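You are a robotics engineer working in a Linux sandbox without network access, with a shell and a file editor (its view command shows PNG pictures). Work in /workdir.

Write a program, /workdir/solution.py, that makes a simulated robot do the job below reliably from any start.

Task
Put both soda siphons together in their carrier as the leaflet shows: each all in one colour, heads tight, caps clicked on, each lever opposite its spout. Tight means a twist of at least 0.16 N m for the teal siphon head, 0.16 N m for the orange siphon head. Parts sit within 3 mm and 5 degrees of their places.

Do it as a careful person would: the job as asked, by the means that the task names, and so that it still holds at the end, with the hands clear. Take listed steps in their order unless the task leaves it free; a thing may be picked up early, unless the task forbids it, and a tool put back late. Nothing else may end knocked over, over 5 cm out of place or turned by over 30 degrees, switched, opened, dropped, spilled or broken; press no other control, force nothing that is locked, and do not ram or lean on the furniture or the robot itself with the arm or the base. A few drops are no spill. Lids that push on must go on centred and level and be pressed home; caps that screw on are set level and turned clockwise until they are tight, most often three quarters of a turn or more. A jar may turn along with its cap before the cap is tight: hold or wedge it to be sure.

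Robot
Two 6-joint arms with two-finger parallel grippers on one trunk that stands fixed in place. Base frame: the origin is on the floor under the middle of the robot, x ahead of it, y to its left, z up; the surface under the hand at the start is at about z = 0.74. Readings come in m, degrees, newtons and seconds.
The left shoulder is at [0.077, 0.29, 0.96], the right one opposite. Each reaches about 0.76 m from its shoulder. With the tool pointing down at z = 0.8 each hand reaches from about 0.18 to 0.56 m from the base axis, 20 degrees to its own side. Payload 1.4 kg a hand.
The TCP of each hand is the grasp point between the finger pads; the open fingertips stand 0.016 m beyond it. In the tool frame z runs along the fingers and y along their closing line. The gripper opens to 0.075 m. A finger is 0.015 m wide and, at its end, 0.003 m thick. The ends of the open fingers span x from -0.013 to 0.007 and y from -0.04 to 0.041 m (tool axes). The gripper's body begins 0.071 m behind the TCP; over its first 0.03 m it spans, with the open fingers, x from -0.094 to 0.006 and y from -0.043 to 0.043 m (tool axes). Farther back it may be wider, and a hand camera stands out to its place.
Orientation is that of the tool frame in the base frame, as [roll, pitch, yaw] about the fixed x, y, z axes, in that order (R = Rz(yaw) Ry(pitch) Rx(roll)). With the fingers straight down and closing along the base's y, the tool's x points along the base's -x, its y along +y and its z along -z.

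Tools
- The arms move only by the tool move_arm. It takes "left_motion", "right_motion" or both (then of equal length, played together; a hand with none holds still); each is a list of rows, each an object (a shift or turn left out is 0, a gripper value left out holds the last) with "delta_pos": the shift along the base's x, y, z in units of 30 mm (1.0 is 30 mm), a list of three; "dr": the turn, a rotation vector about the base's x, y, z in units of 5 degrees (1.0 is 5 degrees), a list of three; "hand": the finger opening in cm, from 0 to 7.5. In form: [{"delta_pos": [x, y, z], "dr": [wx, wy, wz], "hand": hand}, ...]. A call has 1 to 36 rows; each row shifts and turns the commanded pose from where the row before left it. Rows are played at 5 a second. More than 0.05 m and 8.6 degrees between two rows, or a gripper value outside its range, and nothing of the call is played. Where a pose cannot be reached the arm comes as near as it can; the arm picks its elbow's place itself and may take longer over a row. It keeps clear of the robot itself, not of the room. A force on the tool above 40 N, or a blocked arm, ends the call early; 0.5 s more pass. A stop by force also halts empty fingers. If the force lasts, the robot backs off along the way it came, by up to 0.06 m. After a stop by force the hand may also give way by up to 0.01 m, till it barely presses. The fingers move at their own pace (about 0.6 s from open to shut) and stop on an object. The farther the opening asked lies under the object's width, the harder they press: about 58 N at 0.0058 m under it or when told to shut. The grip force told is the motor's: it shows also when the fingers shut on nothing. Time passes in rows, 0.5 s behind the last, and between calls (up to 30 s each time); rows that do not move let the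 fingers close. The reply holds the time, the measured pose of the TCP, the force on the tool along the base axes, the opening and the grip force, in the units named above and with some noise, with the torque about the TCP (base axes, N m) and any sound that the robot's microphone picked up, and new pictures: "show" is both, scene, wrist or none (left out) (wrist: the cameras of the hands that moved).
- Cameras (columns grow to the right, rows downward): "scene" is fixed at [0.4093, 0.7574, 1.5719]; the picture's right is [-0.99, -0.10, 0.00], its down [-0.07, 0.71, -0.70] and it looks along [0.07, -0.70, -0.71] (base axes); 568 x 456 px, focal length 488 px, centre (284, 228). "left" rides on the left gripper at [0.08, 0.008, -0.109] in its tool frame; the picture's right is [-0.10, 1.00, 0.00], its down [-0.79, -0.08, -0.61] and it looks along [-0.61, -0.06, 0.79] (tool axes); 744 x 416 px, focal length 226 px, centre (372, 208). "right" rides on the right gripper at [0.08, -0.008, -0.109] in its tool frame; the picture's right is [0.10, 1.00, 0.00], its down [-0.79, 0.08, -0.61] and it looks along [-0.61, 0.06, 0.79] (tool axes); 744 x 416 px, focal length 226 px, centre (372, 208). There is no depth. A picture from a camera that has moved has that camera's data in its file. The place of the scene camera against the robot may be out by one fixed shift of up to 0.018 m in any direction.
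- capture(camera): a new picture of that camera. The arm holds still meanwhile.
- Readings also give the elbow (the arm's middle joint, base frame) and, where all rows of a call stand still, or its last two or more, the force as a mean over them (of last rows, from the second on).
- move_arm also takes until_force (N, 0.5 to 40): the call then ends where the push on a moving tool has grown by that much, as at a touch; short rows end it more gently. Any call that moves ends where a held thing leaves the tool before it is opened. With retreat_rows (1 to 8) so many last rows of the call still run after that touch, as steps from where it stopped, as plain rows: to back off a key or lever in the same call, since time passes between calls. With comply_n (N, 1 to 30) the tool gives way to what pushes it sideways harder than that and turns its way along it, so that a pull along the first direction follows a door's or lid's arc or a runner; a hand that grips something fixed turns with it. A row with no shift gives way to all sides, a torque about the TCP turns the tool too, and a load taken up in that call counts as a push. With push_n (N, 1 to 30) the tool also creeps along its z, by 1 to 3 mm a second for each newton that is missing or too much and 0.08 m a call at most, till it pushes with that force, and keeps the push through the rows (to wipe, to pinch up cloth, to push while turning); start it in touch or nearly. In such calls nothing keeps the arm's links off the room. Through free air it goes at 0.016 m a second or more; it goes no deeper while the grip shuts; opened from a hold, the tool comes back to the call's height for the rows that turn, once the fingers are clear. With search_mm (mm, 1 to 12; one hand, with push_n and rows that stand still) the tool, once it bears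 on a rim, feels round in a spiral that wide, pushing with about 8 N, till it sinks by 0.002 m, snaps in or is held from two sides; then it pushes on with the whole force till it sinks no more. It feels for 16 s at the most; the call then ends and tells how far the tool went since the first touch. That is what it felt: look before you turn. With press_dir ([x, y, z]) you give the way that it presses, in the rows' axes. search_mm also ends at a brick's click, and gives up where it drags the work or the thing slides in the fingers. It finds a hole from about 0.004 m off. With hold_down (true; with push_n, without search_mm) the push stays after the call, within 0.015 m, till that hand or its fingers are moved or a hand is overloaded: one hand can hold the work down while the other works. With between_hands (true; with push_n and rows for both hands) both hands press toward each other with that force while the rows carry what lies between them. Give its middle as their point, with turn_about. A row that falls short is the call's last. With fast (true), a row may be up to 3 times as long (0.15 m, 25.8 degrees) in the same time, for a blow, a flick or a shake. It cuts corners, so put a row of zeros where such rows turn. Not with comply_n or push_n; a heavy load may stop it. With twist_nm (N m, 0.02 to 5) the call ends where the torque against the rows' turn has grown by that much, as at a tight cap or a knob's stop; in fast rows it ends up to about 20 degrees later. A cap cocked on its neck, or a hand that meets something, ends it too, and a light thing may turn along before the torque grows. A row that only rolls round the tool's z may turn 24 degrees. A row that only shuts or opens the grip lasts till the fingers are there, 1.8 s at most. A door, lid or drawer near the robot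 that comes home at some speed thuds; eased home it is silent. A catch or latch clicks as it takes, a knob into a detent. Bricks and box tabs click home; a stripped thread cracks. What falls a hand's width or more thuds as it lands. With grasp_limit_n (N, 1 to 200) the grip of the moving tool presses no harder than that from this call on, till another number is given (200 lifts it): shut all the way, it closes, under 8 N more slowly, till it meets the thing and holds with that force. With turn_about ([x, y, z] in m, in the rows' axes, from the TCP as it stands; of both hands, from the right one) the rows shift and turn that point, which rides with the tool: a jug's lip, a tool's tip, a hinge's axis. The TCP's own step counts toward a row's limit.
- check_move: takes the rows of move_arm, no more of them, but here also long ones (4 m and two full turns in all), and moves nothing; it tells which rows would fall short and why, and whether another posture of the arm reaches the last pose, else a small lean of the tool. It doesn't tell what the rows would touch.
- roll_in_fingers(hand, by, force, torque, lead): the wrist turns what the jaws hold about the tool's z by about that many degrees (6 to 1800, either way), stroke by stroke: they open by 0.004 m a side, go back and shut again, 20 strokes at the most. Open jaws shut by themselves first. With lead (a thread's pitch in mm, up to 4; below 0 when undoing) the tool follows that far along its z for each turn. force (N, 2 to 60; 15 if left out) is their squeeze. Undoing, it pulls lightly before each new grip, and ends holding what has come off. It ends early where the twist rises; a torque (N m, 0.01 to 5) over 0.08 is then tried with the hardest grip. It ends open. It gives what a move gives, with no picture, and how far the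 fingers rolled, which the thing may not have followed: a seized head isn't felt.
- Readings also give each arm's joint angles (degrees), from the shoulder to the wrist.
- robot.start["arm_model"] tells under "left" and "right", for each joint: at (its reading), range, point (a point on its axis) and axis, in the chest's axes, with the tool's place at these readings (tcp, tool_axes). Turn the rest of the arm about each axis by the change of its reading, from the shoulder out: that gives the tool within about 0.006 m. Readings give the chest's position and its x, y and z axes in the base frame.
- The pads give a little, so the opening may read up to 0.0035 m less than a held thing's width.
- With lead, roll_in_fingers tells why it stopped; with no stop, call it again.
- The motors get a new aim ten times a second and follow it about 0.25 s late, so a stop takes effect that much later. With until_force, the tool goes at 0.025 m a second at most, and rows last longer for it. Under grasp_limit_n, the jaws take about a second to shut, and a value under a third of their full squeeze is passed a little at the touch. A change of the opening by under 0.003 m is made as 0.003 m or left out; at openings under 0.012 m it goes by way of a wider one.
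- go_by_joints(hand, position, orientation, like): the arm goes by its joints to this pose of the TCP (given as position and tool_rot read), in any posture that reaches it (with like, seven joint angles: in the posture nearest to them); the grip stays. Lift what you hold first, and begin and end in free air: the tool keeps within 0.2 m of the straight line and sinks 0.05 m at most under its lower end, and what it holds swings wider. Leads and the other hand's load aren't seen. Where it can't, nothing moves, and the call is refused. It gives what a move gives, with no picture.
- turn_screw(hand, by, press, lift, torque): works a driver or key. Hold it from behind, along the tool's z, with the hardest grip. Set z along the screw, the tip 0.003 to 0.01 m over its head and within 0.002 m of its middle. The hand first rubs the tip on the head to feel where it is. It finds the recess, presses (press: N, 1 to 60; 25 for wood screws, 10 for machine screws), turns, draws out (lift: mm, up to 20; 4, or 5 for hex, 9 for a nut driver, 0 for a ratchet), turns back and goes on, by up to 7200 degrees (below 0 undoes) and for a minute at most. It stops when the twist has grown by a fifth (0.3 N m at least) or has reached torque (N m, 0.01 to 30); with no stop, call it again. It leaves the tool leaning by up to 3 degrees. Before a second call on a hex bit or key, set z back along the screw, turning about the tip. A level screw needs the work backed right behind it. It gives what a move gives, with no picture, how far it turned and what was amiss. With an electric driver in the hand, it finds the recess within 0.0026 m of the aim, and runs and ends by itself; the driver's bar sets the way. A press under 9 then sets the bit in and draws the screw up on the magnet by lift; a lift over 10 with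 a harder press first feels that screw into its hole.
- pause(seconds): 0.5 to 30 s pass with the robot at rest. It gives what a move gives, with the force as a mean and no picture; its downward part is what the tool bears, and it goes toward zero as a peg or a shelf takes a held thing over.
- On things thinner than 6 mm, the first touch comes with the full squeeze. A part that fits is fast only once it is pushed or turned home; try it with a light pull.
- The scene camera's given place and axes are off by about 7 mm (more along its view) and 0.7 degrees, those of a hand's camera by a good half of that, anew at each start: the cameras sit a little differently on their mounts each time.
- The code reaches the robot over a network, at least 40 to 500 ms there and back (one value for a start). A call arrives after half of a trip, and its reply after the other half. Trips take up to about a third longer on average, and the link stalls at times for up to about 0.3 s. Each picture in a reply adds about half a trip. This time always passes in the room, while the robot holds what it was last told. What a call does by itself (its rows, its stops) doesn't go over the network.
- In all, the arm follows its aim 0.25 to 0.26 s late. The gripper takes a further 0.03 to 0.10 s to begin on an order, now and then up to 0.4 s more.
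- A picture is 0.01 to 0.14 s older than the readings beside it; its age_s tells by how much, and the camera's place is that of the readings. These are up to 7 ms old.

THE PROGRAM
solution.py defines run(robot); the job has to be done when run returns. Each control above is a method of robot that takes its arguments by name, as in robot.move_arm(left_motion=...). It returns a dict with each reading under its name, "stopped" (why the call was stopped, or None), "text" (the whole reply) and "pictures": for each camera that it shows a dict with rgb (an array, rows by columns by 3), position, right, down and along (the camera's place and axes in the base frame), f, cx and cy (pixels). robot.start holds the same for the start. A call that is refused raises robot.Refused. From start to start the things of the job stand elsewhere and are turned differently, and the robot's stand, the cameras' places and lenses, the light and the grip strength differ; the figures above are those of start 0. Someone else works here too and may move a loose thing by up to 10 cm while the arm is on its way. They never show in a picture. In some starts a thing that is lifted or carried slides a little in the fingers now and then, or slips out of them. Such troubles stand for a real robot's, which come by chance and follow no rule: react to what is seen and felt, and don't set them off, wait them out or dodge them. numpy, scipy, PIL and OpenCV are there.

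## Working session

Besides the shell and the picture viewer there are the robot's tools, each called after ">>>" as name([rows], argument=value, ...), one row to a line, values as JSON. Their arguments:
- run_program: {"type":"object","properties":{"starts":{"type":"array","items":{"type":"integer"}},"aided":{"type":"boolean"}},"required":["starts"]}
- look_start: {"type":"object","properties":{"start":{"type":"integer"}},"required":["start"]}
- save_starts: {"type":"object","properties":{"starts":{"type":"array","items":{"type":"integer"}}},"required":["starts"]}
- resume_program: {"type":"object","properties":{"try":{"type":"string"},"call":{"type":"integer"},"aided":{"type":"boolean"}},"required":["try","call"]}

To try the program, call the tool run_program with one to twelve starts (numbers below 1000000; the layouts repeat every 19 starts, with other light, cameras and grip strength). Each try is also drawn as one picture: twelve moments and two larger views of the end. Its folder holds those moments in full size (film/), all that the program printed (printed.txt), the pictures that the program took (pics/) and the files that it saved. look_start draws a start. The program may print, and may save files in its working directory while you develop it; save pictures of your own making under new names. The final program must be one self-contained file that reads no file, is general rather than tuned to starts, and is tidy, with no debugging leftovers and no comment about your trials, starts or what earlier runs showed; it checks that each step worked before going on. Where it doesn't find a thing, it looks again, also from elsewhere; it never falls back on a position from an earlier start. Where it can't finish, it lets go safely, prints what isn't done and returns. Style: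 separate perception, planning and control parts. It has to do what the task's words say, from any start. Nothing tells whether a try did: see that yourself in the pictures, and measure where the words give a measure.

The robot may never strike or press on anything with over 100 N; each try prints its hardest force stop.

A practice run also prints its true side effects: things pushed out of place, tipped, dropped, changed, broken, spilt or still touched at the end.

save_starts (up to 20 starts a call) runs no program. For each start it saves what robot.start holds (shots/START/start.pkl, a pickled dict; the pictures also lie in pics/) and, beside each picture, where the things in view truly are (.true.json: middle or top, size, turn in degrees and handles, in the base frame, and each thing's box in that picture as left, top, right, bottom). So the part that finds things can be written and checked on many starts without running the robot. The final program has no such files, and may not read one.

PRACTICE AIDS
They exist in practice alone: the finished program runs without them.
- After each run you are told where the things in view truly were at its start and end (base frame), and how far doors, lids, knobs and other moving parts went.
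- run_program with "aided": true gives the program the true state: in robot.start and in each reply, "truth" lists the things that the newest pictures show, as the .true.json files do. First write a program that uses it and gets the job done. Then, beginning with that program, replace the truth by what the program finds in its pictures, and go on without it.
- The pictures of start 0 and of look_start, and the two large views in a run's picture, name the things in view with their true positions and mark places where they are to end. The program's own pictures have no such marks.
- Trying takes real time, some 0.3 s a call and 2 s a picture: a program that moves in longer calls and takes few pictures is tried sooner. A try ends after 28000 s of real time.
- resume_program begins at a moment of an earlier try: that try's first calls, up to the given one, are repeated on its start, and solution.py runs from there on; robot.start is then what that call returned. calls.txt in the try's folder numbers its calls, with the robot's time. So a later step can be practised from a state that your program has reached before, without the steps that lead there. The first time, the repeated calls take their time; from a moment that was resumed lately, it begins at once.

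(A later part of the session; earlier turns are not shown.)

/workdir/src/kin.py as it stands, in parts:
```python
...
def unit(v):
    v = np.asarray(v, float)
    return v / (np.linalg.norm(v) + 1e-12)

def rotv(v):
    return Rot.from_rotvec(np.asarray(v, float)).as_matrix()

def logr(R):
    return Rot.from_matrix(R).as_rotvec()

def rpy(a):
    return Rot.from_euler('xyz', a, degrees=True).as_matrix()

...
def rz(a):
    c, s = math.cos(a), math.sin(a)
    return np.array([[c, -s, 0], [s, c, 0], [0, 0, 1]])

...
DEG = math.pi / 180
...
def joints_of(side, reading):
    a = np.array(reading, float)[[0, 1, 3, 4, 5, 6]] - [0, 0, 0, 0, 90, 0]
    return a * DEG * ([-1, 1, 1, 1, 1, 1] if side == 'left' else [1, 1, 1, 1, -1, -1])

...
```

View /workdir/v/a.png

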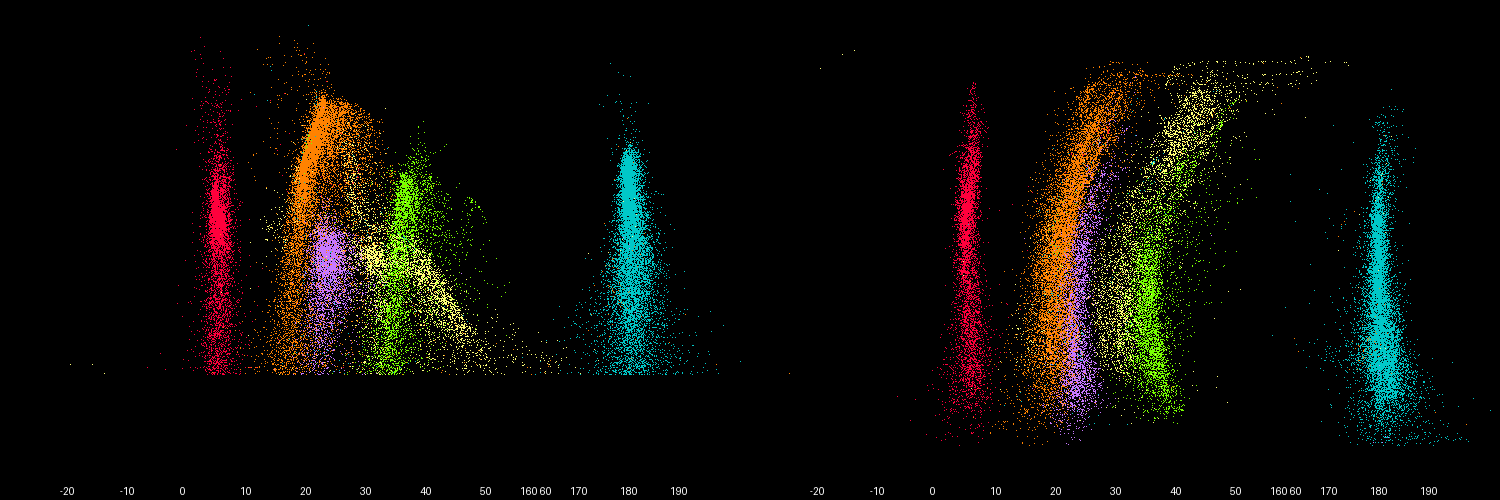

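```bash
cd /workdir; cat > src/shapes.py <<'E'
import cv2
from scipy import ndimage

def pose(p=(0, 0, 0), R=np.eye(3)):
    T = np.eye(4)
    T[:3, :3], T[:3, 3] = R, p
    return T

def inverse(T):
    return pose(-T[:3, :3].T @ T[:3, 3], T[:3, :3].T)

def carry(T, X):
    return np.asarray(X, float) @ T[:3, :3].T + T[:3, 3]

def frame_along(z):
    """A rotation whose third column is z."""
    z = unit(z)
    x = unit(np.cross([0, 1, 0] if abs(z[1]) < 0.9 else [1, 0, 0], z))
    return np.column_stack([x, np.cross(z, x), z])

def rows_unit(V):
    return V / (np.linalg.norm(V, axis=-1, keepdims=True) + 1e-12)

class Lathe:
    """A solid of revolution; the profile runs anticlockwise through (radius, height) in mm."""

    def __init__(self, colour, profile, place=np.eye(4), sides=48):
        self.colour, self.place, self.back = colour, place, inverse(place)
        a = np.array(profile, float) / 1000
        b = np.roll(a, -1, 0)
        normal = rows_unit((b - a)[:, ::-1] * [1, -1])
        turn = np.arange(sides) * 2 * math.pi / sides
        step = 2 * math.pi / sides

        def spin(v, t):
            return np.column_stack([v[0] * np.cos(t), v[0] * np.sin(t), np.full(len(t), v[1])])
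        edges, skin = [], []
        for k in range(len(a)):
            if max(a[k, 0], b[k, 0]) == 0:
                continue
            cuts = np.linspace(a[k], b[k], 2 + int(np.linalg.norm(b[k] - a[k]) / 0.012))
            for s, e in zip(cuts, cuts[1:]):
                edges.append([spin(s, turn), spin(e, turn), spin(normal[k], turn - step / 2), spin(normal[k], turn + step / 2)])
            if a[k, 0] > 0:
                edges.append([spin(a[k], turn), spin(a[k], turn + step), spin(normal[k - 1], turn + step / 2), spin(normal[k], turn + step / 2)])
            for s in np.linspace(a[k], b[k], 2 + int(np.linalg.norm(b[k] - a[k]) / 0.006))[:-1]:
                skin.append(spin(s, np.linspace(0, 2 * math.pi, max(2, int(s[0] * 1100)))[1:]))
        self.edges = np.concatenate(edges, 1)
        self.edges[:2] = carry(place, self.edges[:2])
        self.edges[2:] = self.edges[2:] @ place[:3, :3].T
        self.skin = carry(place, np.vstack(skin))
        self.cell, self.low = 0.0004, a[:, 1].min() - 0.03
        r, z = np.meshgrid(np.arange(0, a[:, 0].max() + 0.03, self.cell), np.arange(self.low, a[:, 1].max() + 0.03, self.cell), indexing='ij')
        grid = np.stack([r + 1e-7, z + 1e-7], -1)
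        gap, inside = np.full(r.shape, 9.0), np.zeros(r.shape, bool)
        for s, e in zip(a, b):
            if max(s[0], e[0]) > 0:
                t = np.clip((grid - s) @ (e - s) / ((e - s) @ (e - s)), 0, 1)
                gap = np.minimum(gap, np.linalg.norm(grid - s - t[..., None] * (e - s), axis=-1))
                if s[1] != e[1]:
                    inside ^= ((s[1] > grid[..., 1]) != (e[1] > grid[..., 1])) & (grid[..., 0] < s[0] + (grid[..., 1] - s[1]) * (e[0] - s[0]) / (e[1] - s[1]))
        self.table = np.where(inside, -gap, gap)

    def distance(self, X):
        X = carry(self.back, X)
        i, j = np.hypot(X[..., 0], X[..., 1]) / self.cell, (X[..., 2] - self.low) / self.cell
        ci, cj = np.minimum(i, self.table.shape[0] - 1), np.clip(j, 0, self.table.shape[1] - 1)
        d = self.table[(ci + 0.5).astype(int), (cj + 0.5).astype(int)]
        beyond = np.hypot(i - ci, j - cj) * self.cell
        return np.where(beyond > 0, np.hypot(d, beyond), d)

class Hull:
    """A convex solid given by its corners in mm."""

    def __init__(self, colour, corners, place=np.eye(4)):
        from scipy.spatial import ConvexHull
        self.colour = colour
        V = carry(place, np.array(corners, float) / 1000)
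        hull = ConvexHull(V)
        self.planes = np.unique(hull.equations.round(6), axis=0)
        edges, skin = [], []
        for i, (face, near) in enumerate(zip(hull.simplices, hull.neighbors)):
            n = 1 + int(np.linalg.norm(V[face] - V[np.roll(face, 1)], axis=1).max() / 0.007)
            skin += [(V[face].T @ [u, v, n - u - v]) / n for u in range(n + 1) for v in range(n + 1 - u)]
            for k, j in enumerate(near):
                n1, n2 = hull.equations[[i, j], :3]
                if j > i and n1 @ n2 < 0.99999:
                    s, e = V[np.delete(face, k)]
                    cuts = np.linspace(s, e, 2 + int(np.linalg.norm(e - s) / 0.012))
                    edges += [[a, b, n1, n2] for a, b in zip(cuts, cuts[1:])]
        self.edges = np.array(edges).transpose(1, 0, 2)
        skin = np.array(skin)
        self.skin = skin[np.unique((skin / 0.004).round(), axis=0, return_index=True)[1]]

    def distance(self, X):
        return (X @ self.planes[:, :3].T + self.planes[:, 3]).max(-1)

def box(colour, xs, ys, zs, place=np.eye(4)):
    return Hull(colour, [(x, y, z) for x in xs for y in ys for z in zs], place)

def rod(colour, a, b, radius):
    a, b = np.array(a, float), np.array(b, float)
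    n = np.linalg.norm(b - a)
    return Lathe(colour, [(0, 0), (radius, 0), (radius, n), (0, n)], pose(a / 1000, frame_along(b - a)), 16)

class Shape:
    """Solids less hollows, with the edges that a camera can see and points on the skin."""

    def __init__(self, solids, hollows=()):
        self.solids, self.hollows = solids, hollows
        edges = [s.edges for s in solids]
        self.colours = [s.colour for s in solids for _ in s.edges[0]]
        for h in hollows:
            rim = h.edges[:, (h.edges[2, :, 2] > 0.99) ^ (h.edges[3, :, 2] > 0.99)]
            rim[2:, :, :2] *= -1
            edges.append(rim)
            self.colours += [solids[0].colour] * rim.shape[1]
        self.edges, self.colours = np.concatenate(edges, 1), np.array(self.colours)
        self.skin = np.vstack([s.skin for s in solids])
        self.skin_colours = np.array([s.colour for s in solids for _ in s.skin])
        outer = self.distance(self.skin) > -0.001
        self.skin, self.skin_colours = self.skin[outer], self.skin_colours[outer]
        self.middle = (self.skin.min(0) + self.skin.max(0)) / 2
        self.radius = np.linalg.norm(self.skin - self.middle, axis=1).max() + 0.001

    def distance(self, X):
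        d = np.min([s.distance(X) for s in self.solids], 0)
        for h in self.hollows:
            d = np.maximum(d, np.where(X[..., 2] < h.skin[:, 2].max() + 0.004, -h.distance(X * [1, 1, 0] + [0, 0, 1] * np.minimum(X, h.skin[:, 2].mean())) if False else -h.distance(np.minimum(X, [9, 9, h.skin[:, 2].mean()])), d))
        return d

    def blocks(self, X, eye):
        """Which of the points X this shape hides from the eye (all in its own frame)."""
        ray = eye - X
        length = np.linalg.norm(ray, axis=1)
        ray = ray / length[:, None]
        mid = ((self.middle - X) * ray).sum(1)
        half = self.radius ** 2 - (np.linalg.norm(self.middle - X, axis=1) ** 2 - mid ** 2)
        t = np.maximum(mid - np.sqrt(np.maximum(half, 0)), 0)
        end = np.where(half > 0, np.minimum(mid + np.sqrt(np.maximum(half, 0)), length), -1)
        hidden = np.zeros(len(X), bool)
        todo = np.nonzero(t < end)[0]
        while len(todo):
            d = self.distance(X[todo] + ray[todo] * t[todo, None])
            hidden[todo[d < 0]] = True
            t[todo] += np.maximum(d, 0.002)
            todo = todo[(d >= 0) & (t[todo] < end[todo])]
        return hidden
E
python3 - <<'E'
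import re
s=open('/workdir/src/shapes.py').read()
a=s.index("            d = np.maximum(d, np.where(X[..., 2] <"); b=s.index("\n",a)
s=s[:a]+"            d = np.maximum(d, -h.distance(np.minimum(X, [9, 9, h.skin[:, 2].mean()])))"+s[b:]
open('/workdir/src/shapes.py','w').write(s)
E
cat > src/parts.py <<'E'
TABLE = 0.74
POCKET_Y, POCKET_FLOOR = 0.061, 0.008
def shifted(x=0, y=0, z=0):
    return pose((x, y, z))
PROFILE = {
 'bottle': [(0,0),(35,0),(38,3),(38,80),(37,89),(33.5,98),(27,106),(19,111),(16,114),(16,136),(15,136.5),(15,154),(14,155),(10,155),(10,110),(0,110)],
 'seal': [(5,0),(9.5,0),(9.5,7),(13.5,7),(13.5,15),(5,15)],
 'tube': [(0,0),(4.5,0),(4.5,130),(9,130),(9,142),(0,142)],
 'pin': [(0,0),(6,0),(6,23),(8,23),(8,32),(0,32)],
 'head': [(15.5,0),(21,0),(21,24),(18.5,44),(13,44),(13,56),(6.5,56),(6.5,36),(15.5,36)],
 'cap': [(13.5,0),(17,0),(17,22),(13,27.5),(0,27.5),(0,20),(13.5,20)],
}
def build_shape(kind, colour=None):
    if kind == 'carrier':
        return Shape([box('wood', (-55, 55), (-122, 122), (0, 45))],
                     [Lathe('wood', [(0, 8), (40, 8), (40, 45), (0, 45)], shifted(y=y)) for y in (POCKET_Y, -POCKET_Y)])
    if kind == 'stand':
        return Shape([box('brown', (-55, 55), (-35, 35), (0, 8)), box('brown', (-55, 55), (-20, 20), (8, 58))])
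    colour = colour or {'seal': 'red', 'tube': 'white', 'pin': 'brass'}[kind]
    solids = [Lathe(colour, PROFILE[kind])]
    if kind == 'head':
        solids += [rod('steel', (17, 0, 33), (38, 0, 33), 4), rod('steel', (38, 0, 33), (48, 0, 21), 4)]
    if kind == 'cap':
        solids += [box('steel', (-36, -15), (-5, 5), (21, 24)), Hull('steel', [(x, y, z + t) for x, z in ((-36, 21), (-47, 14)) for y in (-5, 5) for t in (0, 3)])]
    return Shape(solids)
E
cat > src/view.py <<'E'
def band(x, lo, hi, soft):
    return np.clip(np.minimum(x - lo, hi - x) / soft + 0.5, 0, 1)

class View:
    """One picture: its colours, sorted into materials, and the camera that took it."""

    def __init__(self, picture, balance=None):
        self.f, self.centre = picture['f'], np.array([picture['cx'] - 0.5, picture['cy'] - 0.5])
        R = np.column_stack([picture[k] for k in ('right', 'down', 'along')])
        self.told = self.T = pose(picture['position'], Rot.from_matrix(R).as_matrix())
        raw = np.asarray(picture['rgb'], np.float32)
        self.size = np.array(raw.shape[1::-1])
        smooth = cv2.GaussianBlur(raw, (0, 0), 0.7)
        if balance is None:
            top, low = smooth.max(2), smooth.min(2)
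            grey = smooth[(top - low < 0.3 * top) & (top > 100) & (top < 245)]
            balance = np.median(grey / grey.mean(1, keepdims=True), 0)
        self.balance = balance
        self.rgb = (raw / balance).astype(np.float32)
        smooth = (smooth / balance).astype(np.float32)
        hue, self.sat, self.val = cv2.split(cv2.cvtColor(smooth, cv2.COLOR_RGB2HSV))
        self.hue = (hue + 60) % 360 - 60
        self.masks = {}

    def mask(self, colour):
        """How far each pixel looks like that material, from 0 to 1."""
        if colour not in self.masks:
            s, v = self.sat, self.val
            h = self.hue - np.clip(v - 140, 0, 130) * 0.07
            vivid = band(s * v, 12, 999, 8)
            self.masks[colour] = {
                'teal': lambda: band(self.hue, 160, 198, 8) * band(s, 0.3, 9, 0.15) * vivid,
                'red': lambda: band(self.hue, -10, 12, 4) * band(s, 0.33, 9, 0.15) * vivid,
                'orange': lambda: band(h, 12, 28, 4) * band(s, 0.55, 9, 0.12) * vivid,
                'brown': lambda: band(h, 15, 28, 4) * band(s, 0.28, 0.6, 0.1) * vivid,
                'wood': lambda: band(h, 27, 62, 4) * band(s, 0.2, 0.68, 0.1) * vivid,
                'brass': lambda: band(h, 29, 55, 4) * band(s, 0.35, 9, 0.15) * vivid,
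                'white': lambda: band(s, -1, 0.2, 0.1) * band(v, 70, 999, 30),
                'steel': lambda: band(s, -1, 0.25, 0.1),
                'black': lambda: band(v, -99, 100, 30) * band(s * v, -99, 16, 8),
            }[colour]().astype(np.float32)
        return self.masks[colour]

    def project(self, X):
        """Pixels and depths of points in the base frame."""
        P = (X - self.T[:3, 3]) @ self.T[:3, :3]
        z = P[..., 2]
        return self.centre + self.f * P[..., :2] / np.maximum(z, 1e-3)[..., None], z

    def inside(self, uv, z, margin=3):
        return (z > 0.02) & (uv > margin).all(-1) & (uv < self.size - 1 - margin).all(-1)

    def ray(self, uv):
        uv = np.asarray(uv, float)
        return np.concatenate([(uv - self.centre) / self.f, np.ones(uv.shape[:-1] + (1,))], -1) @ self.T[:3, :3].T

    def at_height(self, uv, z):
        ray = self.ray(uv)
        return self.T[:3, 3] + ray * ((z - self.T[2, 3]) / np.minimum(ray[..., 2:], -1e-3))

def sample(image, uv):
    uv = uv.astype(np.float32)
    return cv2.remap(image, uv[..., 0], uv[..., 1], cv2.INTER_LINEAR, borderMode=cv2.BORDER_REPLICATE)

class Outline:
    """Points on the edges of a shape that a view should show, with their normals in the picture."""

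    def __init__(self, view, shape, T, others=(), count=140):
        eye = carry(inverse(T), view.T[:3, 3])
        a, b, n1, n2 = shape.edges
        sight = rows_unit(eye - (a + b) / 2)
        f1, f2 = (n1 * sight).sum(1), (n2 * sight).sum(1)
        rim = (f1 > 0) != (f2 > 0)
        crease = (np.minimum(f1, f2) > 0.15) & ((n1 * n2).sum(1) < 0.5)
        pick = np.nonzero(rim | crease)[0]
        (ua, za), (ub, zb) = view.project(carry(T, a[pick])), view.project(carry(T, b[pick]))
        length = np.linalg.norm(ub - ua, axis=1) * (view.inside(ua, za, -9) & view.inside(ub, zb, -9))
        ends = np.cumsum(length)
        self.spacing = max(1.5, ends[-1] / count / 1.5)
        at = np.arange(self.spacing / 2, ends[-1], self.spacing)
        k = np.searchsorted(ends, at)
        t = ((at - ends[k]) / length[k] + 1)[:, None]
        e = pick[k]
        local = a[e] * (1 - t) + b[e] * t
        out = rows_unit(n1[e] + n2[e])
        X, lifted = carry(T, local), carry(T, local + 0.0008 * out)
        uv, z = view.project(X)
        normal = rows_unit((ub - ua)[k][:, ::-1] * [1, -1])
        normal *= np.where(((view.project(lifted)[0] - uv) * normal).sum(1) < 0, -1, 1)[:, None]
        keep = view.inside(uv, z)
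        for other, U in [(shape, T), *others]:
            if keep.any():
                back = inverse(U)
                keep[keep] = ~other.blocks(carry(back, lifted[keep]), carry(back, view.T[:3, 3]))
        self.local, self.uv, self.normal = local[keep], uv[keep], normal[keep]
        self.rim, self.colours = rim[e][keep], shape.colours[e][keep]

    def slopes(self, view, T):
        """Present pixels, and their shifts along the normals for each unit of a twist of the shape."""
        X = carry(T, self.local)
        uv, z = view.project(X)
        g = np.column_stack([self.normal * view.f, -((uv - view.centre) * self.normal).sum(1)]) / z[:, None] @ view.T[:3, :3].T
        return uv, np.hstack([g, np.cross(X, g)])

    def strips(self, image, offsets):
        return sample(image, self.uv[:, None] + self.normal[:, None] * offsets[:, None])

    def material(self, view, offsets):
        out = np.zeros((len(self.uv), len(offsets)), np.float32)
        for colour in set(self.colours):
            out[self.colours == colour] = self.strips(view.mask(colour), offsets)[self.colours == colour]
        return out

    def seek_colour(self, view, reach):
        """Offsets to where the material ends, within `reach` pixels, and how clear each is."""
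        n = int(np.max(reach)) + 5
        offsets = np.arange(-n, n + 1.0)
        m = self.material(view, offsets)
        step = ndimage.correlate1d(m, np.array([1, 1, 1, 0, -1, -1, -1]) / 3, mode='nearest')
        best = (step * np.exp(-0.5 * (offsets / np.reshape(reach, (-1, 1)) * 1.3) ** 2) * (abs(offsets) <= np.reshape(reach, (-1, 1)))).argmax(1)
        clear = step[np.arange(len(best)), best] * self.rim * ~np.isin(self.colours, ('white', 'steel'))
        return offsets[best], np.where(clear > 0.4, clear, 0)

    def seek_edge(self, view, reach):
        """Offsets, to a fraction of a pixel, to the sharpest change of colour nearby."""
        n = int(np.max(reach)) + 4
        offsets = np.arange(-n, n + 0.1, 0.5)
        along = self.normal[:, None, ::-1] * [1, -1]
        grid = self.uv[:, None] + self.normal[:, None] * offsets[:, None]
        strip = sum(sample(view.rgb, grid + along * t) for t in (-1, 0, 1)) / 3
        slope = ndimage.gaussian_filter1d(strip, 1.3, axis=1, order=1, mode='nearest') * 2
        grey = slope.mean(2, keepdims=True)
        size = np.sqrt(((slope - grey) ** 2).sum(2) + 0.5 * grey[..., 0] ** 2)
        m = self.material(view, offsets)
        within, without = np.maximum(np.roll(m, 3, 1), np.roll(m, 5, 1)), np.roll(m, -4, 1)
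        peak = (size >= np.roll(size, 1, 1)) & (size > np.roll(size, -1, 1)) & (abs(offsets) <= np.reshape(reach, (-1, 1)))
        worth = np.sqrt(size) * peak * (0.15 + within) * (1 - 0.4 * without)
        best = (worth * np.exp(-0.5 * (offsets / np.reshape(reach, (-1, 1)) * 1.3) ** 2)).argmax(1).clip(1, len(offsets) - 2)
        i = np.arange(len(best))
        l, c, r = size[i, best - 1], size[i, best], size[i, best + 1]
        found = offsets[best] + 0.25 * (r - l) / np.maximum(2 * c - l - r, 1e-6)
        clear = np.clip((c - 2.5) / 8, 0, 1) * peak[i, best] * (within[i, best] > 0.3)
        return np.where(clear > 0, found, 0), clear
E
cat > dev.py <<'E'
import pickle,sys,json,os,time
_src='\n'.join(open(f'/workdir/src/{n}.py').read() for n in ['kin','shapes','parts','view'])
exec(compile(_src,'lib','exec'))
from PIL import Image,ImageDraw
np.set_printoptions(precision=2,suppress=True,linewidth=170)
_S={}
def shp(kind,col=None):
    if (kind,col) not in _S: _S[kind,col]=build_shape(kind,col)
    return _S[kind,col]
def true_things(tr):
    out=[]
    for t in tr:
        n=t['name'];c=np.array(t['centre']);col=n.split()[0] if n.split()[0] in('teal','orange') else None
        kind=n.split()[-1]
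        if kind=='leaflet':continue
        R=rz(t['yaw']*DEG)
        if kind=='carrier': R=rz((t['yaw']+90)*DEG)
        if t['tilt']>0 or kind=='cap': continue
        out.append([kind,shp(kind,col),pose([c[0],c[1],t['foot_top_z'][0]],R)])
    return out
def draw(view,items,sc=2,crop=None,rot=True):
    im=Image.fromarray(np.clip(view.rgb,0,255).astype(np.uint8))
    l,t,r,b=crop or (0,0,*view.size)
    im=im.crop((l,t,r,b)).resize((int((r-l)*sc),int((b-t)*sc)),Image.BICUBIC);d=ImageDraw.Draw(im)
    for s,T in items:
        o=Outline(view,s,T,[(a,U) for a,U in items if U is not T],count=400)
        for u,rim in zip(o.uv,o.rim):
            x,y=(u+0.5-[l,t])*sc
            d.rectangle((x-.5,y-.5,x+.5,y+.5),fill=(0,255,0) if rim else (0,120,255))
    return im.rotate(180) if rot else im
def grid(ims,cols,fn='/workdir/v/a.png'):
    w=max(i.width for i in ims);h=max(i.height for i in ims)
    M=Image.new('RGB',(w*cols,h*((len(ims)+cols-1)//cols)))
    for k,i in enumerate(ims): M.paste(i,(k%cols*w,k//cols*h))
    M.save(fn)
def twist(T,d):
    R=rotv(d[3:]); c=T[:3,3]
    return pose(c+d[:3]+np.cross(d[3:],c),R@T[:3,:3])
def fit_cam(v,things,search=True):
    if search:
        pts=[(s.skin[::max(1,len(s.skin)//40)],s.skin_colours[0],T) for k,s,T in things if k in('carrier','bottle','stand')]
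        best=(-1,None);T0=v.T
        M={c:cv2.GaussianBlur(v.mask(c),(0,0),2) for _,c,_ in pts}
        for a in np.arange(-8,8.1,1.6):
            for b in np.arange(-8,8.1,1.6):
              for c_ in (-4,0,4):
                v.T=T0@pose(R=rotv(np.array([a,b,c_])*DEG));sc=0
                for P,c,T in pts:
                    uv,z=v.project(carry(T,P)); sc+=(sample(M[c],uv[None])[0]*v.inside(uv,z)).sum()
                if sc>best[0]:best=(sc,v.T)
        v.T=best[1]
    for reach,fine in ([(16,0),(12,0),(8,0),(5,0)] if search else [])+[(3,1),(2,1),(1.5,1)]:
        obs=[]
        for k,s,T in things:
            if not fine and k in('tube',): continue
            o=Outline(v,s,T,[(a,U) for _,a,U in things if U is not T])
            if len(o.uv)<5: continue
            off,w=o.seek_edge(v,reach) if fine else o.seek_colour(v,reach)
            obs.append((o,T,o.uv+o.normal*off[:,None],w,k))
        for it in range(4):
            H=np.eye(6)*1e-3;g=np.zeros(6);rs=[]
            for o,T,tg,w,k in obs:
                uv,A=o.slopes(v,T);r=((tg-uv)*o.normal).sum(1);ww=w/(1+(r/(reach/(2 if it<2 else 3)))**2)**2
                H+=A.T@(A*ww[:,None]);g+=A.T@(ww*r);rs.append(r[w>0])
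            v.T=twist(v.T,-np.linalg.solve(H,g))
    r=np.concatenate(rs)
    return np.median(abs(r)),len(r),H,obs
E
cat > a4.py <<'E'
exec(open('dev.py').read())
L=pickle.load(open('runs/004_start0/log.pkl','rb'))
things=true_things(json.load(open('shots/0/pics/000_scene.true.json'))['things'])
ims=[]
for tag,o in L[1:]:
    side=tag[1]
    if side not in o['pictures']: continue
    v=View(o['pictures'][side]);t=time.time()
    m,n,H,_=fit_cam(v,things)
    print(side,m.round(2),n,(v.T[:3,3]-v.told[:3,3])*1000,logr(v.T[:3,:3]@v.told[:3,:3].T)/DEG,round(time.time()-t,1))
    ims.append(draw(v,[(s,T) for k,s,T in things],2,(0,0,744,260)))
    if len(ims)==3:break
grid(ims,1)
E
python3 a4.py
```

```text
left 0.42 1035 [-0.22  6.7  -2.65] [ 4.6   0.   -1.91] 0.2
left 0.38 916 [2.14 1.25 5.58] [ 2.59  0.96 -1.67] 0.2
left 0.32 661 [ 2.2  -5.1   4.13] [ 2.24  1.08 -1.58] 0.2
```

View /workdir/v/a.png

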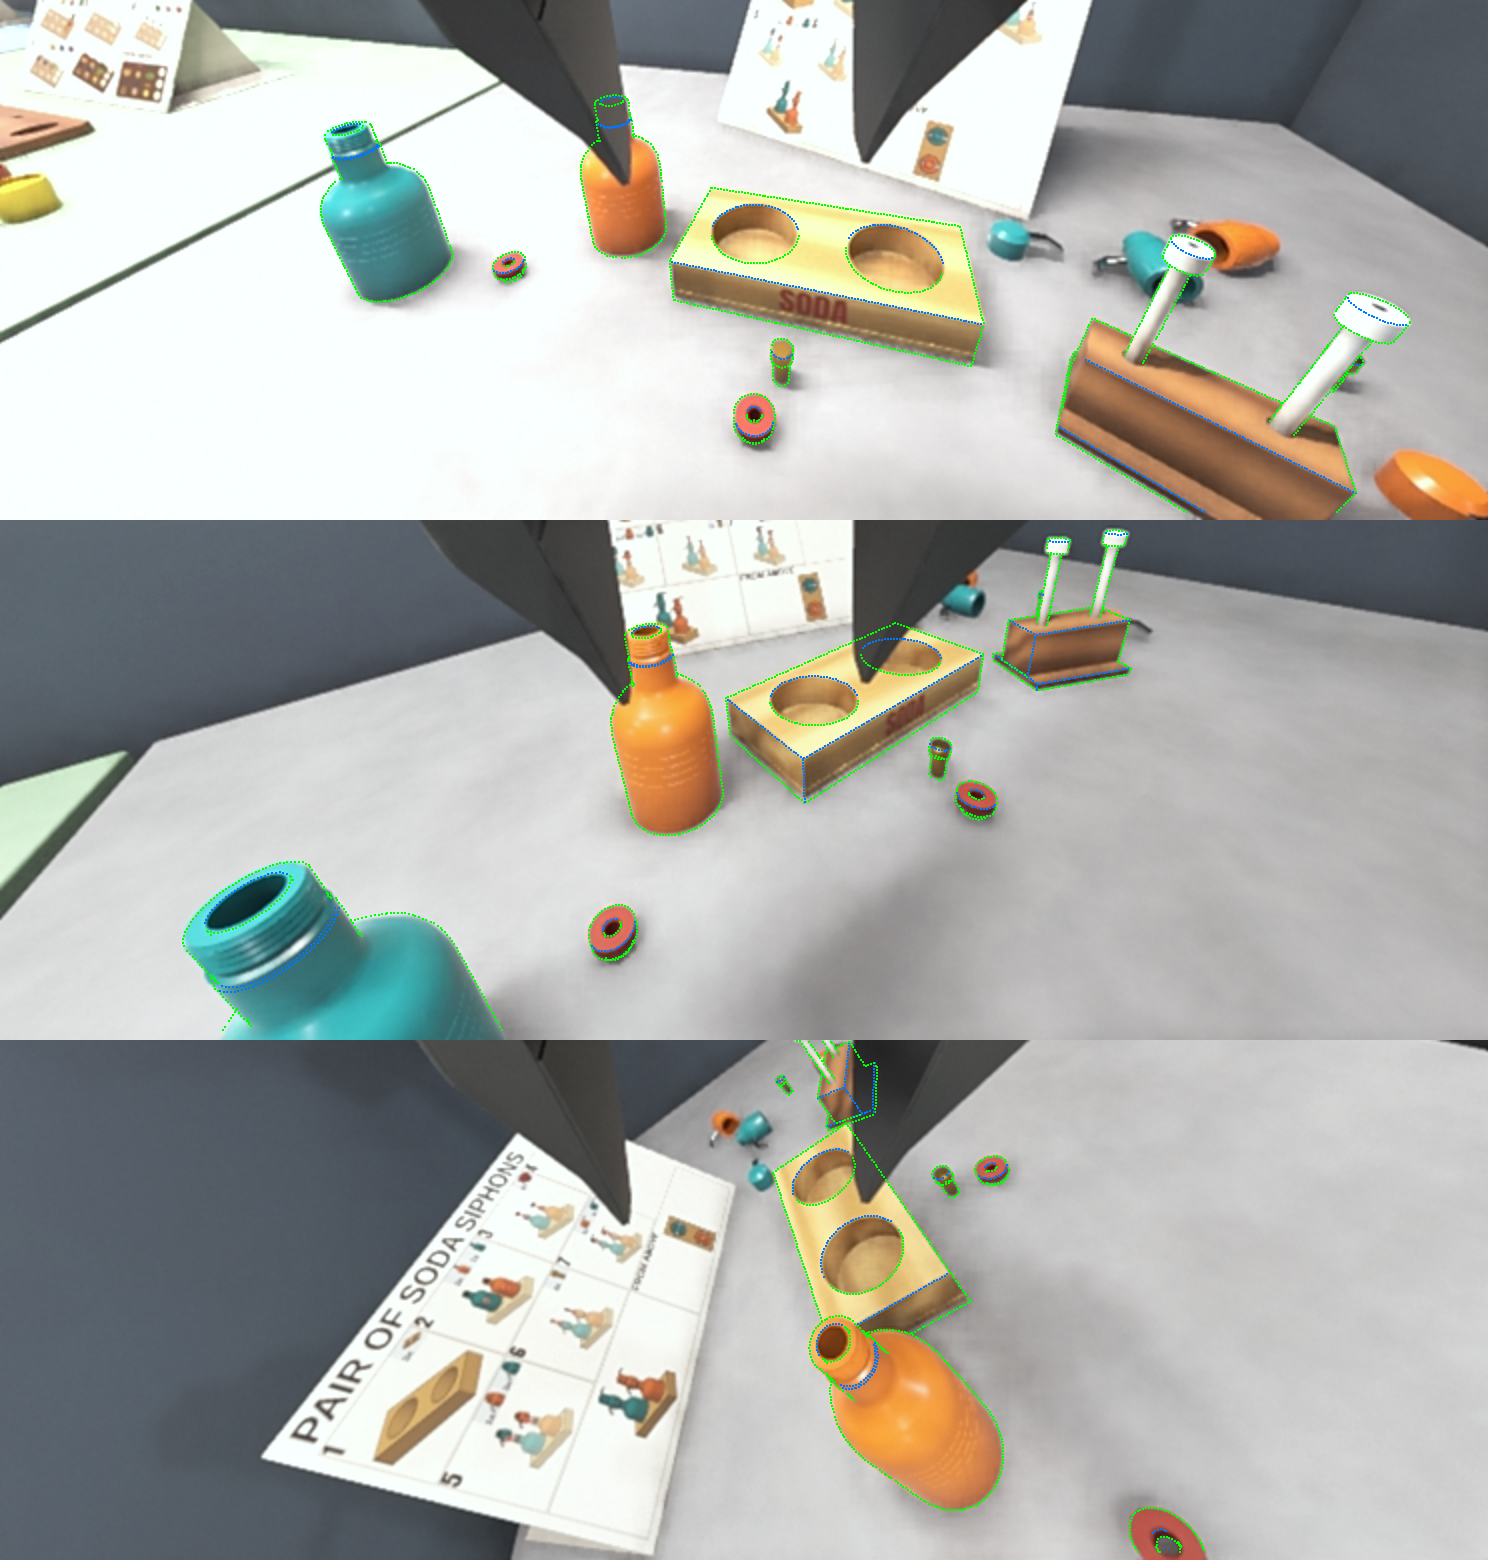

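```bash
cd /workdir; cat > a5.py <<'E'
exec(open('dev.py').read())
import collections
things=true_things(json.load(open('shots/0/pics/000_scene.true.json'))['things'])
out={}
RES=collections.defaultdict(list)
for st in (0,19):
    L=pickle.load(open(f'runs/004_start{st}/log.pkl','rb'))
    for tag,o in L[1:]:
        side=tag[1]
        if side not in o['pictures']: continue
        v=View(o['pictures'][side])
        m,n,H,obs=fit_cam(v,things)
        if m>0.5: print('bad',st,side,m);continue
        out.setdefault((st,side),[]).append(dict(q=joints_of(side,o[side+'_joint angles']),qc=tag[2],told=v.told,T=v.T,H=H,p=o[side+'_position'],rot=o[side+'_tool_rot'],m=m))
        for ol,T,tg,w,k in obs:
            off,w=ol.seek_edge(v,2.5)
            uv,A=ol.slopes(v,T);r=((ol.uv+ol.normal*off[:,None]-uv)*ol.normal).sum(1)
            g=A[:,:3]@T[:3,:3]
            for l,gg,rr,ww in zip(ol.local,g,r,w):
                if ww>0.5:
                    if k in('carrier','stand'): 
                        if k=='carrier' and abs(np.hypot(l[0],abs(l[1])-POCKET_Y)-0.04)<0.002:
                            e=unit([l[0],l[1]-np.sign(l[1])*POCKET_Y,0]); RES[k,'pocket'].append([gg@e,gg[1]*np.sign(l[1]),gg[2],rr])
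                        else: RES[k,round(l[2]*1000) if round(l[2]*1000) in (0,8,45,58) else -1].append([gg[0]*np.sign(l[0]),gg[1]*np.sign(l[1]),gg[2],rr])
                    else:
                        e=unit(l*[1,1,0]);P=np.array(PROFILE[k]);d=np.linalg.norm(P-[np.hypot(*l[:2])*1000,l[2]*1000],axis=1)
                        key=tuple(P[d.argmin()].tolist()) if d.min()<0.5 else ('side',round(np.hypot(*l[:2])*1000))
                        RES[k,key].append([gg@e,gg[2],rr])
pickle.dump(out,open('cal.pkl','wb'))
for k in sorted(RES,key=str):
    a=np.array(RES[k]);A=a[:,:-1]/1000;r=a[:,-1];w=np.ones(len(r))
    if len(r)<60: continue
    for it in range(6):
        x=np.linalg.solve(A.T@(A*w[:,None])+np.eye(A.shape[1])*2,A.T@(w*r));e=r-A@x;w=1/(1+(e/0.6)**2)
    print(k,len(r),x,np.median(abs(e)).round(2))
E
python3 a5.py
```

```text
('bottle', ('side', 15)) 940 [-0.23 -0.12] 0.33
('bottle', ('side', 16)) 1179 [-0.36 -0.02] 0.25
('bottle', ('side', 28)) 84 [-1.03 -0.84] 0.33
('bottle', ('side', 29)) 69 [-0.96 -0.78] 0.22
('bottle', ('side', 30)) 78 [-1.01 -0.82] 0.25
('bottle', ('side', 32)) 81 [-0.99 -0.8 ] 0.28
('bottle', ('side', 34)) 105 [-0.85 -0.33] 0.31
('bottle', ('side', 35)) 138 [-0.48 -0.23] 0.24
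('bottle', ('side', 36)) 165 [-0.56  0.14] 0.24
('bottle', ('side', 37)) 317 [-0.64  0.26] 0.24
('bottle', ('side', 38)) 3922 [-0.62  0.55] 0.23
('bottle', (10.0, 155.0)) 1591 [-0.72  0.63] 0.38
('bottle', (14.0, 155.0)) 834 [ 1.36 -1.17] 0.43
('bottle', (15.0, 136.5)) 965 [0.47 2.02] 0.26
('bottle', (15.0, 154.0)) 435 [-0.35  0.56] 0.35
('bottle', (16.0, 114.0)) 198 [0.3 0.4] 0.24
('bottle', (16.0, 136.0)) 1051 [-0.48  2.42] 0.32
('bottle', (19.0, 111.0)) 116 [-0.15 -0.3 ] 0.21
('bottle', (27.0, 106.0)) 386 [-0.94 -1.74] 0.26
('bottle', (33.5, 98.0)) 339 [-0.51 -1.39] 0.3
('bottle', (35.0, 0.0)) 917 [-0.83  0.21] 0.17
('bottle', (37.0, 89.0)) 289 [-0.55  0.02] 0.29
('bottle', (38.0, 3.0)) 1417 [-0.55  0.43] 0.24
('bottle', (38.0, 80.0)) 170 [-0.3  -0.04] 0.24
('carrier', 'pocket') 4490 [-0.7   1.05  0.09] 0.13
('carrier', -1) 968 [-0.44 -0.17  0.01] 0.25
('carrier', 0) 3380 [-0.47 -0.44  3.16] 0.22
('carrier', 45) 7144 [0.12 0.09 0.05] 0.12
('pin', ('side', 6)) 1394 [-0.31 -0.  ] 0.27
('pin', ('side', 8)) 599 [-0.31 -0.  ] 0.24
('pin', (6, 0)) 807 [-0.92  1.25] 0.25
('pin', (6, 23)) 122 [ 0.93 -1.05] 0.91
('pin', (8, 23)) 876 [-0.41 -0.89] 0.31
('pin', (8, 32)) 2180 [-0.5  -0.37] 0.39
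('seal', ('side', 14)) 515 [-0.1 -0. ] 0.14
('seal', ('side', 5)) 231 [-0.54 -0.  ] 0.25
('seal', (13.5, 15.0)) 4441 [-0.01 -0.22] 0.13
('seal', (13.5, 7.0)) 2244 [-0.4  -0.33] 0.26
('seal', (5.0, 0.0)) 96 [ 0.01 -0.71] 0.29
('seal', (5.0, 15.0)) 1656 [-0.49 -0.6 ] 0.21
('seal', (9.5, 0.0)) 1296 [0.89 2.99] 0.36
('stand', -1) 1272 [-0.22 -0.2   0.  ] 0.16
('stand', 0) 1796 [ 0.01 -0.01  0.97] 0.13
('stand', 58) 3895 [ 0.05 -0.06 -0.29] 0.14
('stand', 8) 2246 [ 0.04  0.08 -0.31] 0.2
('tube', ('side', 4)) 6818 [-0.5   0.02] 0.38
('tube', ('side', 5)) 137 [-0.17 -0.  ] 0.14
('tube', ('side', 9)) 1226 [0.03 0.  ] 0.31
('tube', (9.0, 130.0)) 1545 [-0.26  0.23] 0.26
('tube', (9.0, 142.0)) 3342 [ 0.07 -0.02] 0.3
```

```bash
cd /workdir; python3 - <<'E'
s=open('src/parts.py').read()
s=s.replace("POCKET_Y, POCKET_FLOOR = 0.061, 0.008","POCKET_Y, POCKET_FLOOR = 0.062, 0.006")
s=s.replace("[(0,0),(35,0),(38,3),(38,80),(37,89),(33.5,98),(27,106),(19,111),(16,114),(16,136),(15,136.5),(15,154),(14,155),(10,155),(10,110),(0,110)]","[(0,0),(34.5,0),(37.5,3),(37.5,80),(36.5,89),(33,97),(26,104.5),(19,110.5),(15.7,114),(15.7,138),(14.8,139),(14.8,154.5),(14.3,155),(9.5,155),(9.5,110),(0,110)]")
s=s.replace("[(5,0),(9.5,0),(9.5,7),(13.5,7),(13.5,15),(5,15)]","[(4.7,0),(9,0),(9,7),(13.5,7),(13.5,15),(4.7,15)]")
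s=s.replace("(4.5,0),(4.5,130)","(4,0),(4,130)")
s=s.replace("[(0,0),(6,0),(6,23),(8,23),(8,32),(0,32)]","[(0,0),(5.8,0),(5.8,22.5),(7.8,22.5),(7.8,31),(7,32),(0,32)]")
s=s.replace("[(0, 8), (40, 8), (40, 45), (0, 45)]","[(0, 6), (39.4, 6), (39.4, 45), (0, 45)]")
open('src/parts.py','w').write(s)
s=open('src/view.py').read()
s=s.replace("keep = view.inside(uv, z)\n","keep = view.inside(uv, z) & (X[:, 2] > TABLE + 0.0015)\n")
open('src/view.py','w').write(s)
E
python3 a5.py | grep -v side; cat > a6.py <<'E'
exec(open('dev.py').read())
D=pickle.load(open('cal.pkl','rb'))
for key,S in D.items():
    st,side=key
    print(key)
    if st==0:
      for s in S:
        p,R=np.array(s['p']),rpy(s['rot'])
        M=inverse(pose(p,R))@s['told']
        E=s['T']@inverse(M)
        print((s['q']/DEG).round(0),'tcp err',(E[:3,3]-p)*1000,'tool-frame',R.T@(E[:3,3]-p)*1000,'rot',logr(E[:3,:3]@R.T)/DEG,'tool',logr(R.T@E[:3,:3])/DEG)
    if side=='left' and st==0: break
E
python3 a6.py
```

```text
('bottle', (14.3, 155.0)) 990 [ 0.86 -0.94] 0.39
('bottle', (14.8, 139.0)) 219 [0.91 0.05] 0.3
('bottle', (14.8, 154.5)) 477 [-0.38  0.21] 0.36
('bottle', (15.7, 114.0)) 194 [0.48 0.68] 0.19
('bottle', (15.7, 138.0)) 272 [0.13 0.61] 0.27
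('bottle', (19.0, 110.5)) 108 [-0.06 -0.03] 0.19
('bottle', (26.0, 104.5)) 180 [-0.16 -0.26] 0.23
('bottle', (33.0, 97.0)) 491 [-0.01 -0.52] 0.19
('bottle', (36.5, 89.0)) 369 [-0.23  0.33] 0.19
('bottle', (37.5, 3.0)) 1652 [-0.16  0.47] 0.21
('bottle', (37.5, 80.0)) 182 [0.06 0.03] 0.17
('bottle', (9.5, 155.0)) 1798 [-0.27  0.57] 0.39
('carrier', 'pocket') 4455 [-0.1   0.09  0.15] 0.13
('carrier', -1) 961 [-0.4  -0.22  0.  ] 0.28
('carrier', 45) 7191 [0.11 0.13 0.11] 0.11
('pin', (7.0, 32.0)) 462 [-0.33  0.27] 0.18
('pin', (7.8, 22.5)) 842 [-0.2  -0.48] 0.3
('pin', (7.8, 31.0)) 706 [-0.05 -0.09] 0.15
('seal', (13.5, 15.0)) 4449 [-0.02 -0.07] 0.11
('seal', (13.5, 7.0)) 2251 [-0.42 -0.2 ] 0.26
('seal', (4.7, 15.0)) 1568 [-0.21 -0.47] 0.21
('stand', -1) 1244 [-0.27 -0.18  0.01] 0.19
('stand', 58) 3927 [-0.03 -0.07 -0.24] 0.15
('stand', 8) 2234 [ 0.07  0.05 -0.24] 0.2
('tube', (9, 130)) 1540 [-0.2  0.3] 0.22
('tube', (9, 142)) 3364 [ 0.03 -0.05] 0.33
(0, 'left')
[-47.  17.  80.  68.  22.  68.] tcp err [1.64 7.38 0.38] tool-frame [-4.33  6.14  0.89] rot [ 4.65  0.16 -1.97] tool [-3.01 -1.37  3.82]
[ -5.  -4. 114.  41. -11. -20.] tcp err [-0.19  0.94  0.8 ] tool-frame [ 0.11  0.74 -1.  ] rot [ 2.52  1.03 -1.75] tool [-0.61  2.08  2.4 ]
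[ -3.  11.  88.  44. -20. -87.] tcp err [-2.36 -3.48 -1.36] tool-frame [-3.3  -2.73  1.09] rot [ 2.2   1.06 -1.55] tool [1.94 0.91 1.94]
[  21.   32.   59.   72.  -56. -105.] tcp err [-0.56 -1.91  0.27] tool-frame [-1.64 -0.68  0.95] rot [ 0.71  0.7  -0.88] tool [1.26 0.3  0.31]
[  8.  10. 102.  40. -10. -17.] tcp err [-0.58 -0.11  1.23] tool-frame [-0.14 -0.25 -1.33] rot [ 1.75  1.63 -1.65] tool [-0.36  1.99  2.08]
[-18.  27.  66.  68. -10. -27.] tcp err [2.87 0.49 3.79] tool-frame [-2.9   2.42 -2.94] rot [ 2.7   0.96 -2.22] tool [-0.25  2.63  2.48]
[-39.  24.  83.  68.  12.  62.] tcp err [3.66 7.48 2.14] tool-frame [-6.64  5.44 -0.59] rot [ 3.79  0.79 -2.41] tool [-3.17 -0.83  3.17]
[-7. 13. 96. 60.  2.  5.] tcp err [1.52 2.36 4.07] tool-frame [-2.22  2.44 -3.68] rot [ 2.24  1.54 -2.17] tool [-1.7   1.61  2.57]
[ -6. -30. 126.  33.  10. -28.] tcp err [-2.05 -3.09 -1.33] tool-frame [ 0.4  -3.76 -1.09] rot [ 2.84  1.82 -1.27] tool [0.12 1.68 3.18]
[ 22.   9.  95.  58. -52. -84.] tcp err [-0.05 -4.09  0.4 ] tool-frame [-2.87 -1.64  2.44] rot [ 0.74  0.41 -1.3 ] tool [1.19 0.52 0.85]
[-25.   8.  97.  50. -13. -58.] tcp err [0.91 1.56 1.98] tool-frame [ 0.63  1.57 -2.08] rot [ 2.92  0.47 -2.13] tool [1.21 2.33 2.53]
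[  2.  27.  77.  59.  -7. -22.] tcp err [ 0.84 -1.26  4.35] tool-frame [-2.55 -0.85 -3.74] rot [ 1.7   1.47 -2.21] tool [-0.29  1.98  2.44]
[ 10.  27.  76.  73. -20. -24.] tcp err [ 2.74 -1.42  4.72] tool-frame [-3.87 -1.85 -3.65] rot [ 1.14  0.94 -2.41] tool [-0.39  1.86  2.09]
[-30.  18.  90.  51.   4.  -8.] tcp err [2.4  2.41 2.2 ] tool-frame [-1.08  3.61 -1.5 ] rot [ 3.46  0.89 -2.47] tool [-1.19  2.44  3.39]
[-42.  -2. 110.  29.  15.  29.] tcp err [ 1.84  7.07 -3.42] tool-frame [1.19 7.76 1.83] rot [ 4.78 -0.03 -1.12] tool [-2.71  1.08  3.95]
[ -0.  -3. 111.  55.  -3. -11.] tcp err [ 0.04 -0.61  3.63] tool-frame [-1.21 -0.55 -3.44] rot [ 2.01  1.32 -2.09] tool [-1.03  1.66  2.52]
[-30.  45.  48.  74.  10.  39.] tcp err [0.99 4.12 2.38] tool-frame [-2.3   3.85 -1.87] rot [ 3.48  0.88 -2.49] tool [-2.75  0.29  3.37]
[ -2.  22.  73.  68. -15. -39.] tcp err [ 0.98 -1.1   2.62] tool-frame [-2.38 -0.14 -1.84] rot [ 1.98  1.18 -2.07] tool [0.24 2.24 2.13]
[-30.  -5. 104.  54.   8.  16.] tcp err [0.89 4.98 0.75] tool-frame [-0.22  5.06 -0.74] rot [ 3.78  0.56 -1.91] tool [-2.24  1.34  3.39]
[-31.  -6. 120.  15.  -6.  50.] tcp err [ 2.11  8.53 -8.11] tool-frame [-1.41 11.66  2.24] rot [ 4.41 -0.27 -0.43] tool [-3.19 -0.07  3.09]
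[-33.  -5. 111.  58.   1.  97.] tcp err [ 1.37  9.76 -1.23] tool-frame [-9.39  3.23  0.23] rot [ 3.63  0.81 -2.08] tool [-2.36 -2.26  2.74]
[-12.  47.  43.  70. -12.  16.] tcp err [0.93 5.13 0.71] tool-frame [-1.49  4.71 -1.81] rot [ 2.7   0.75 -1.78] tool [-2.17  1.23  2.19]
```

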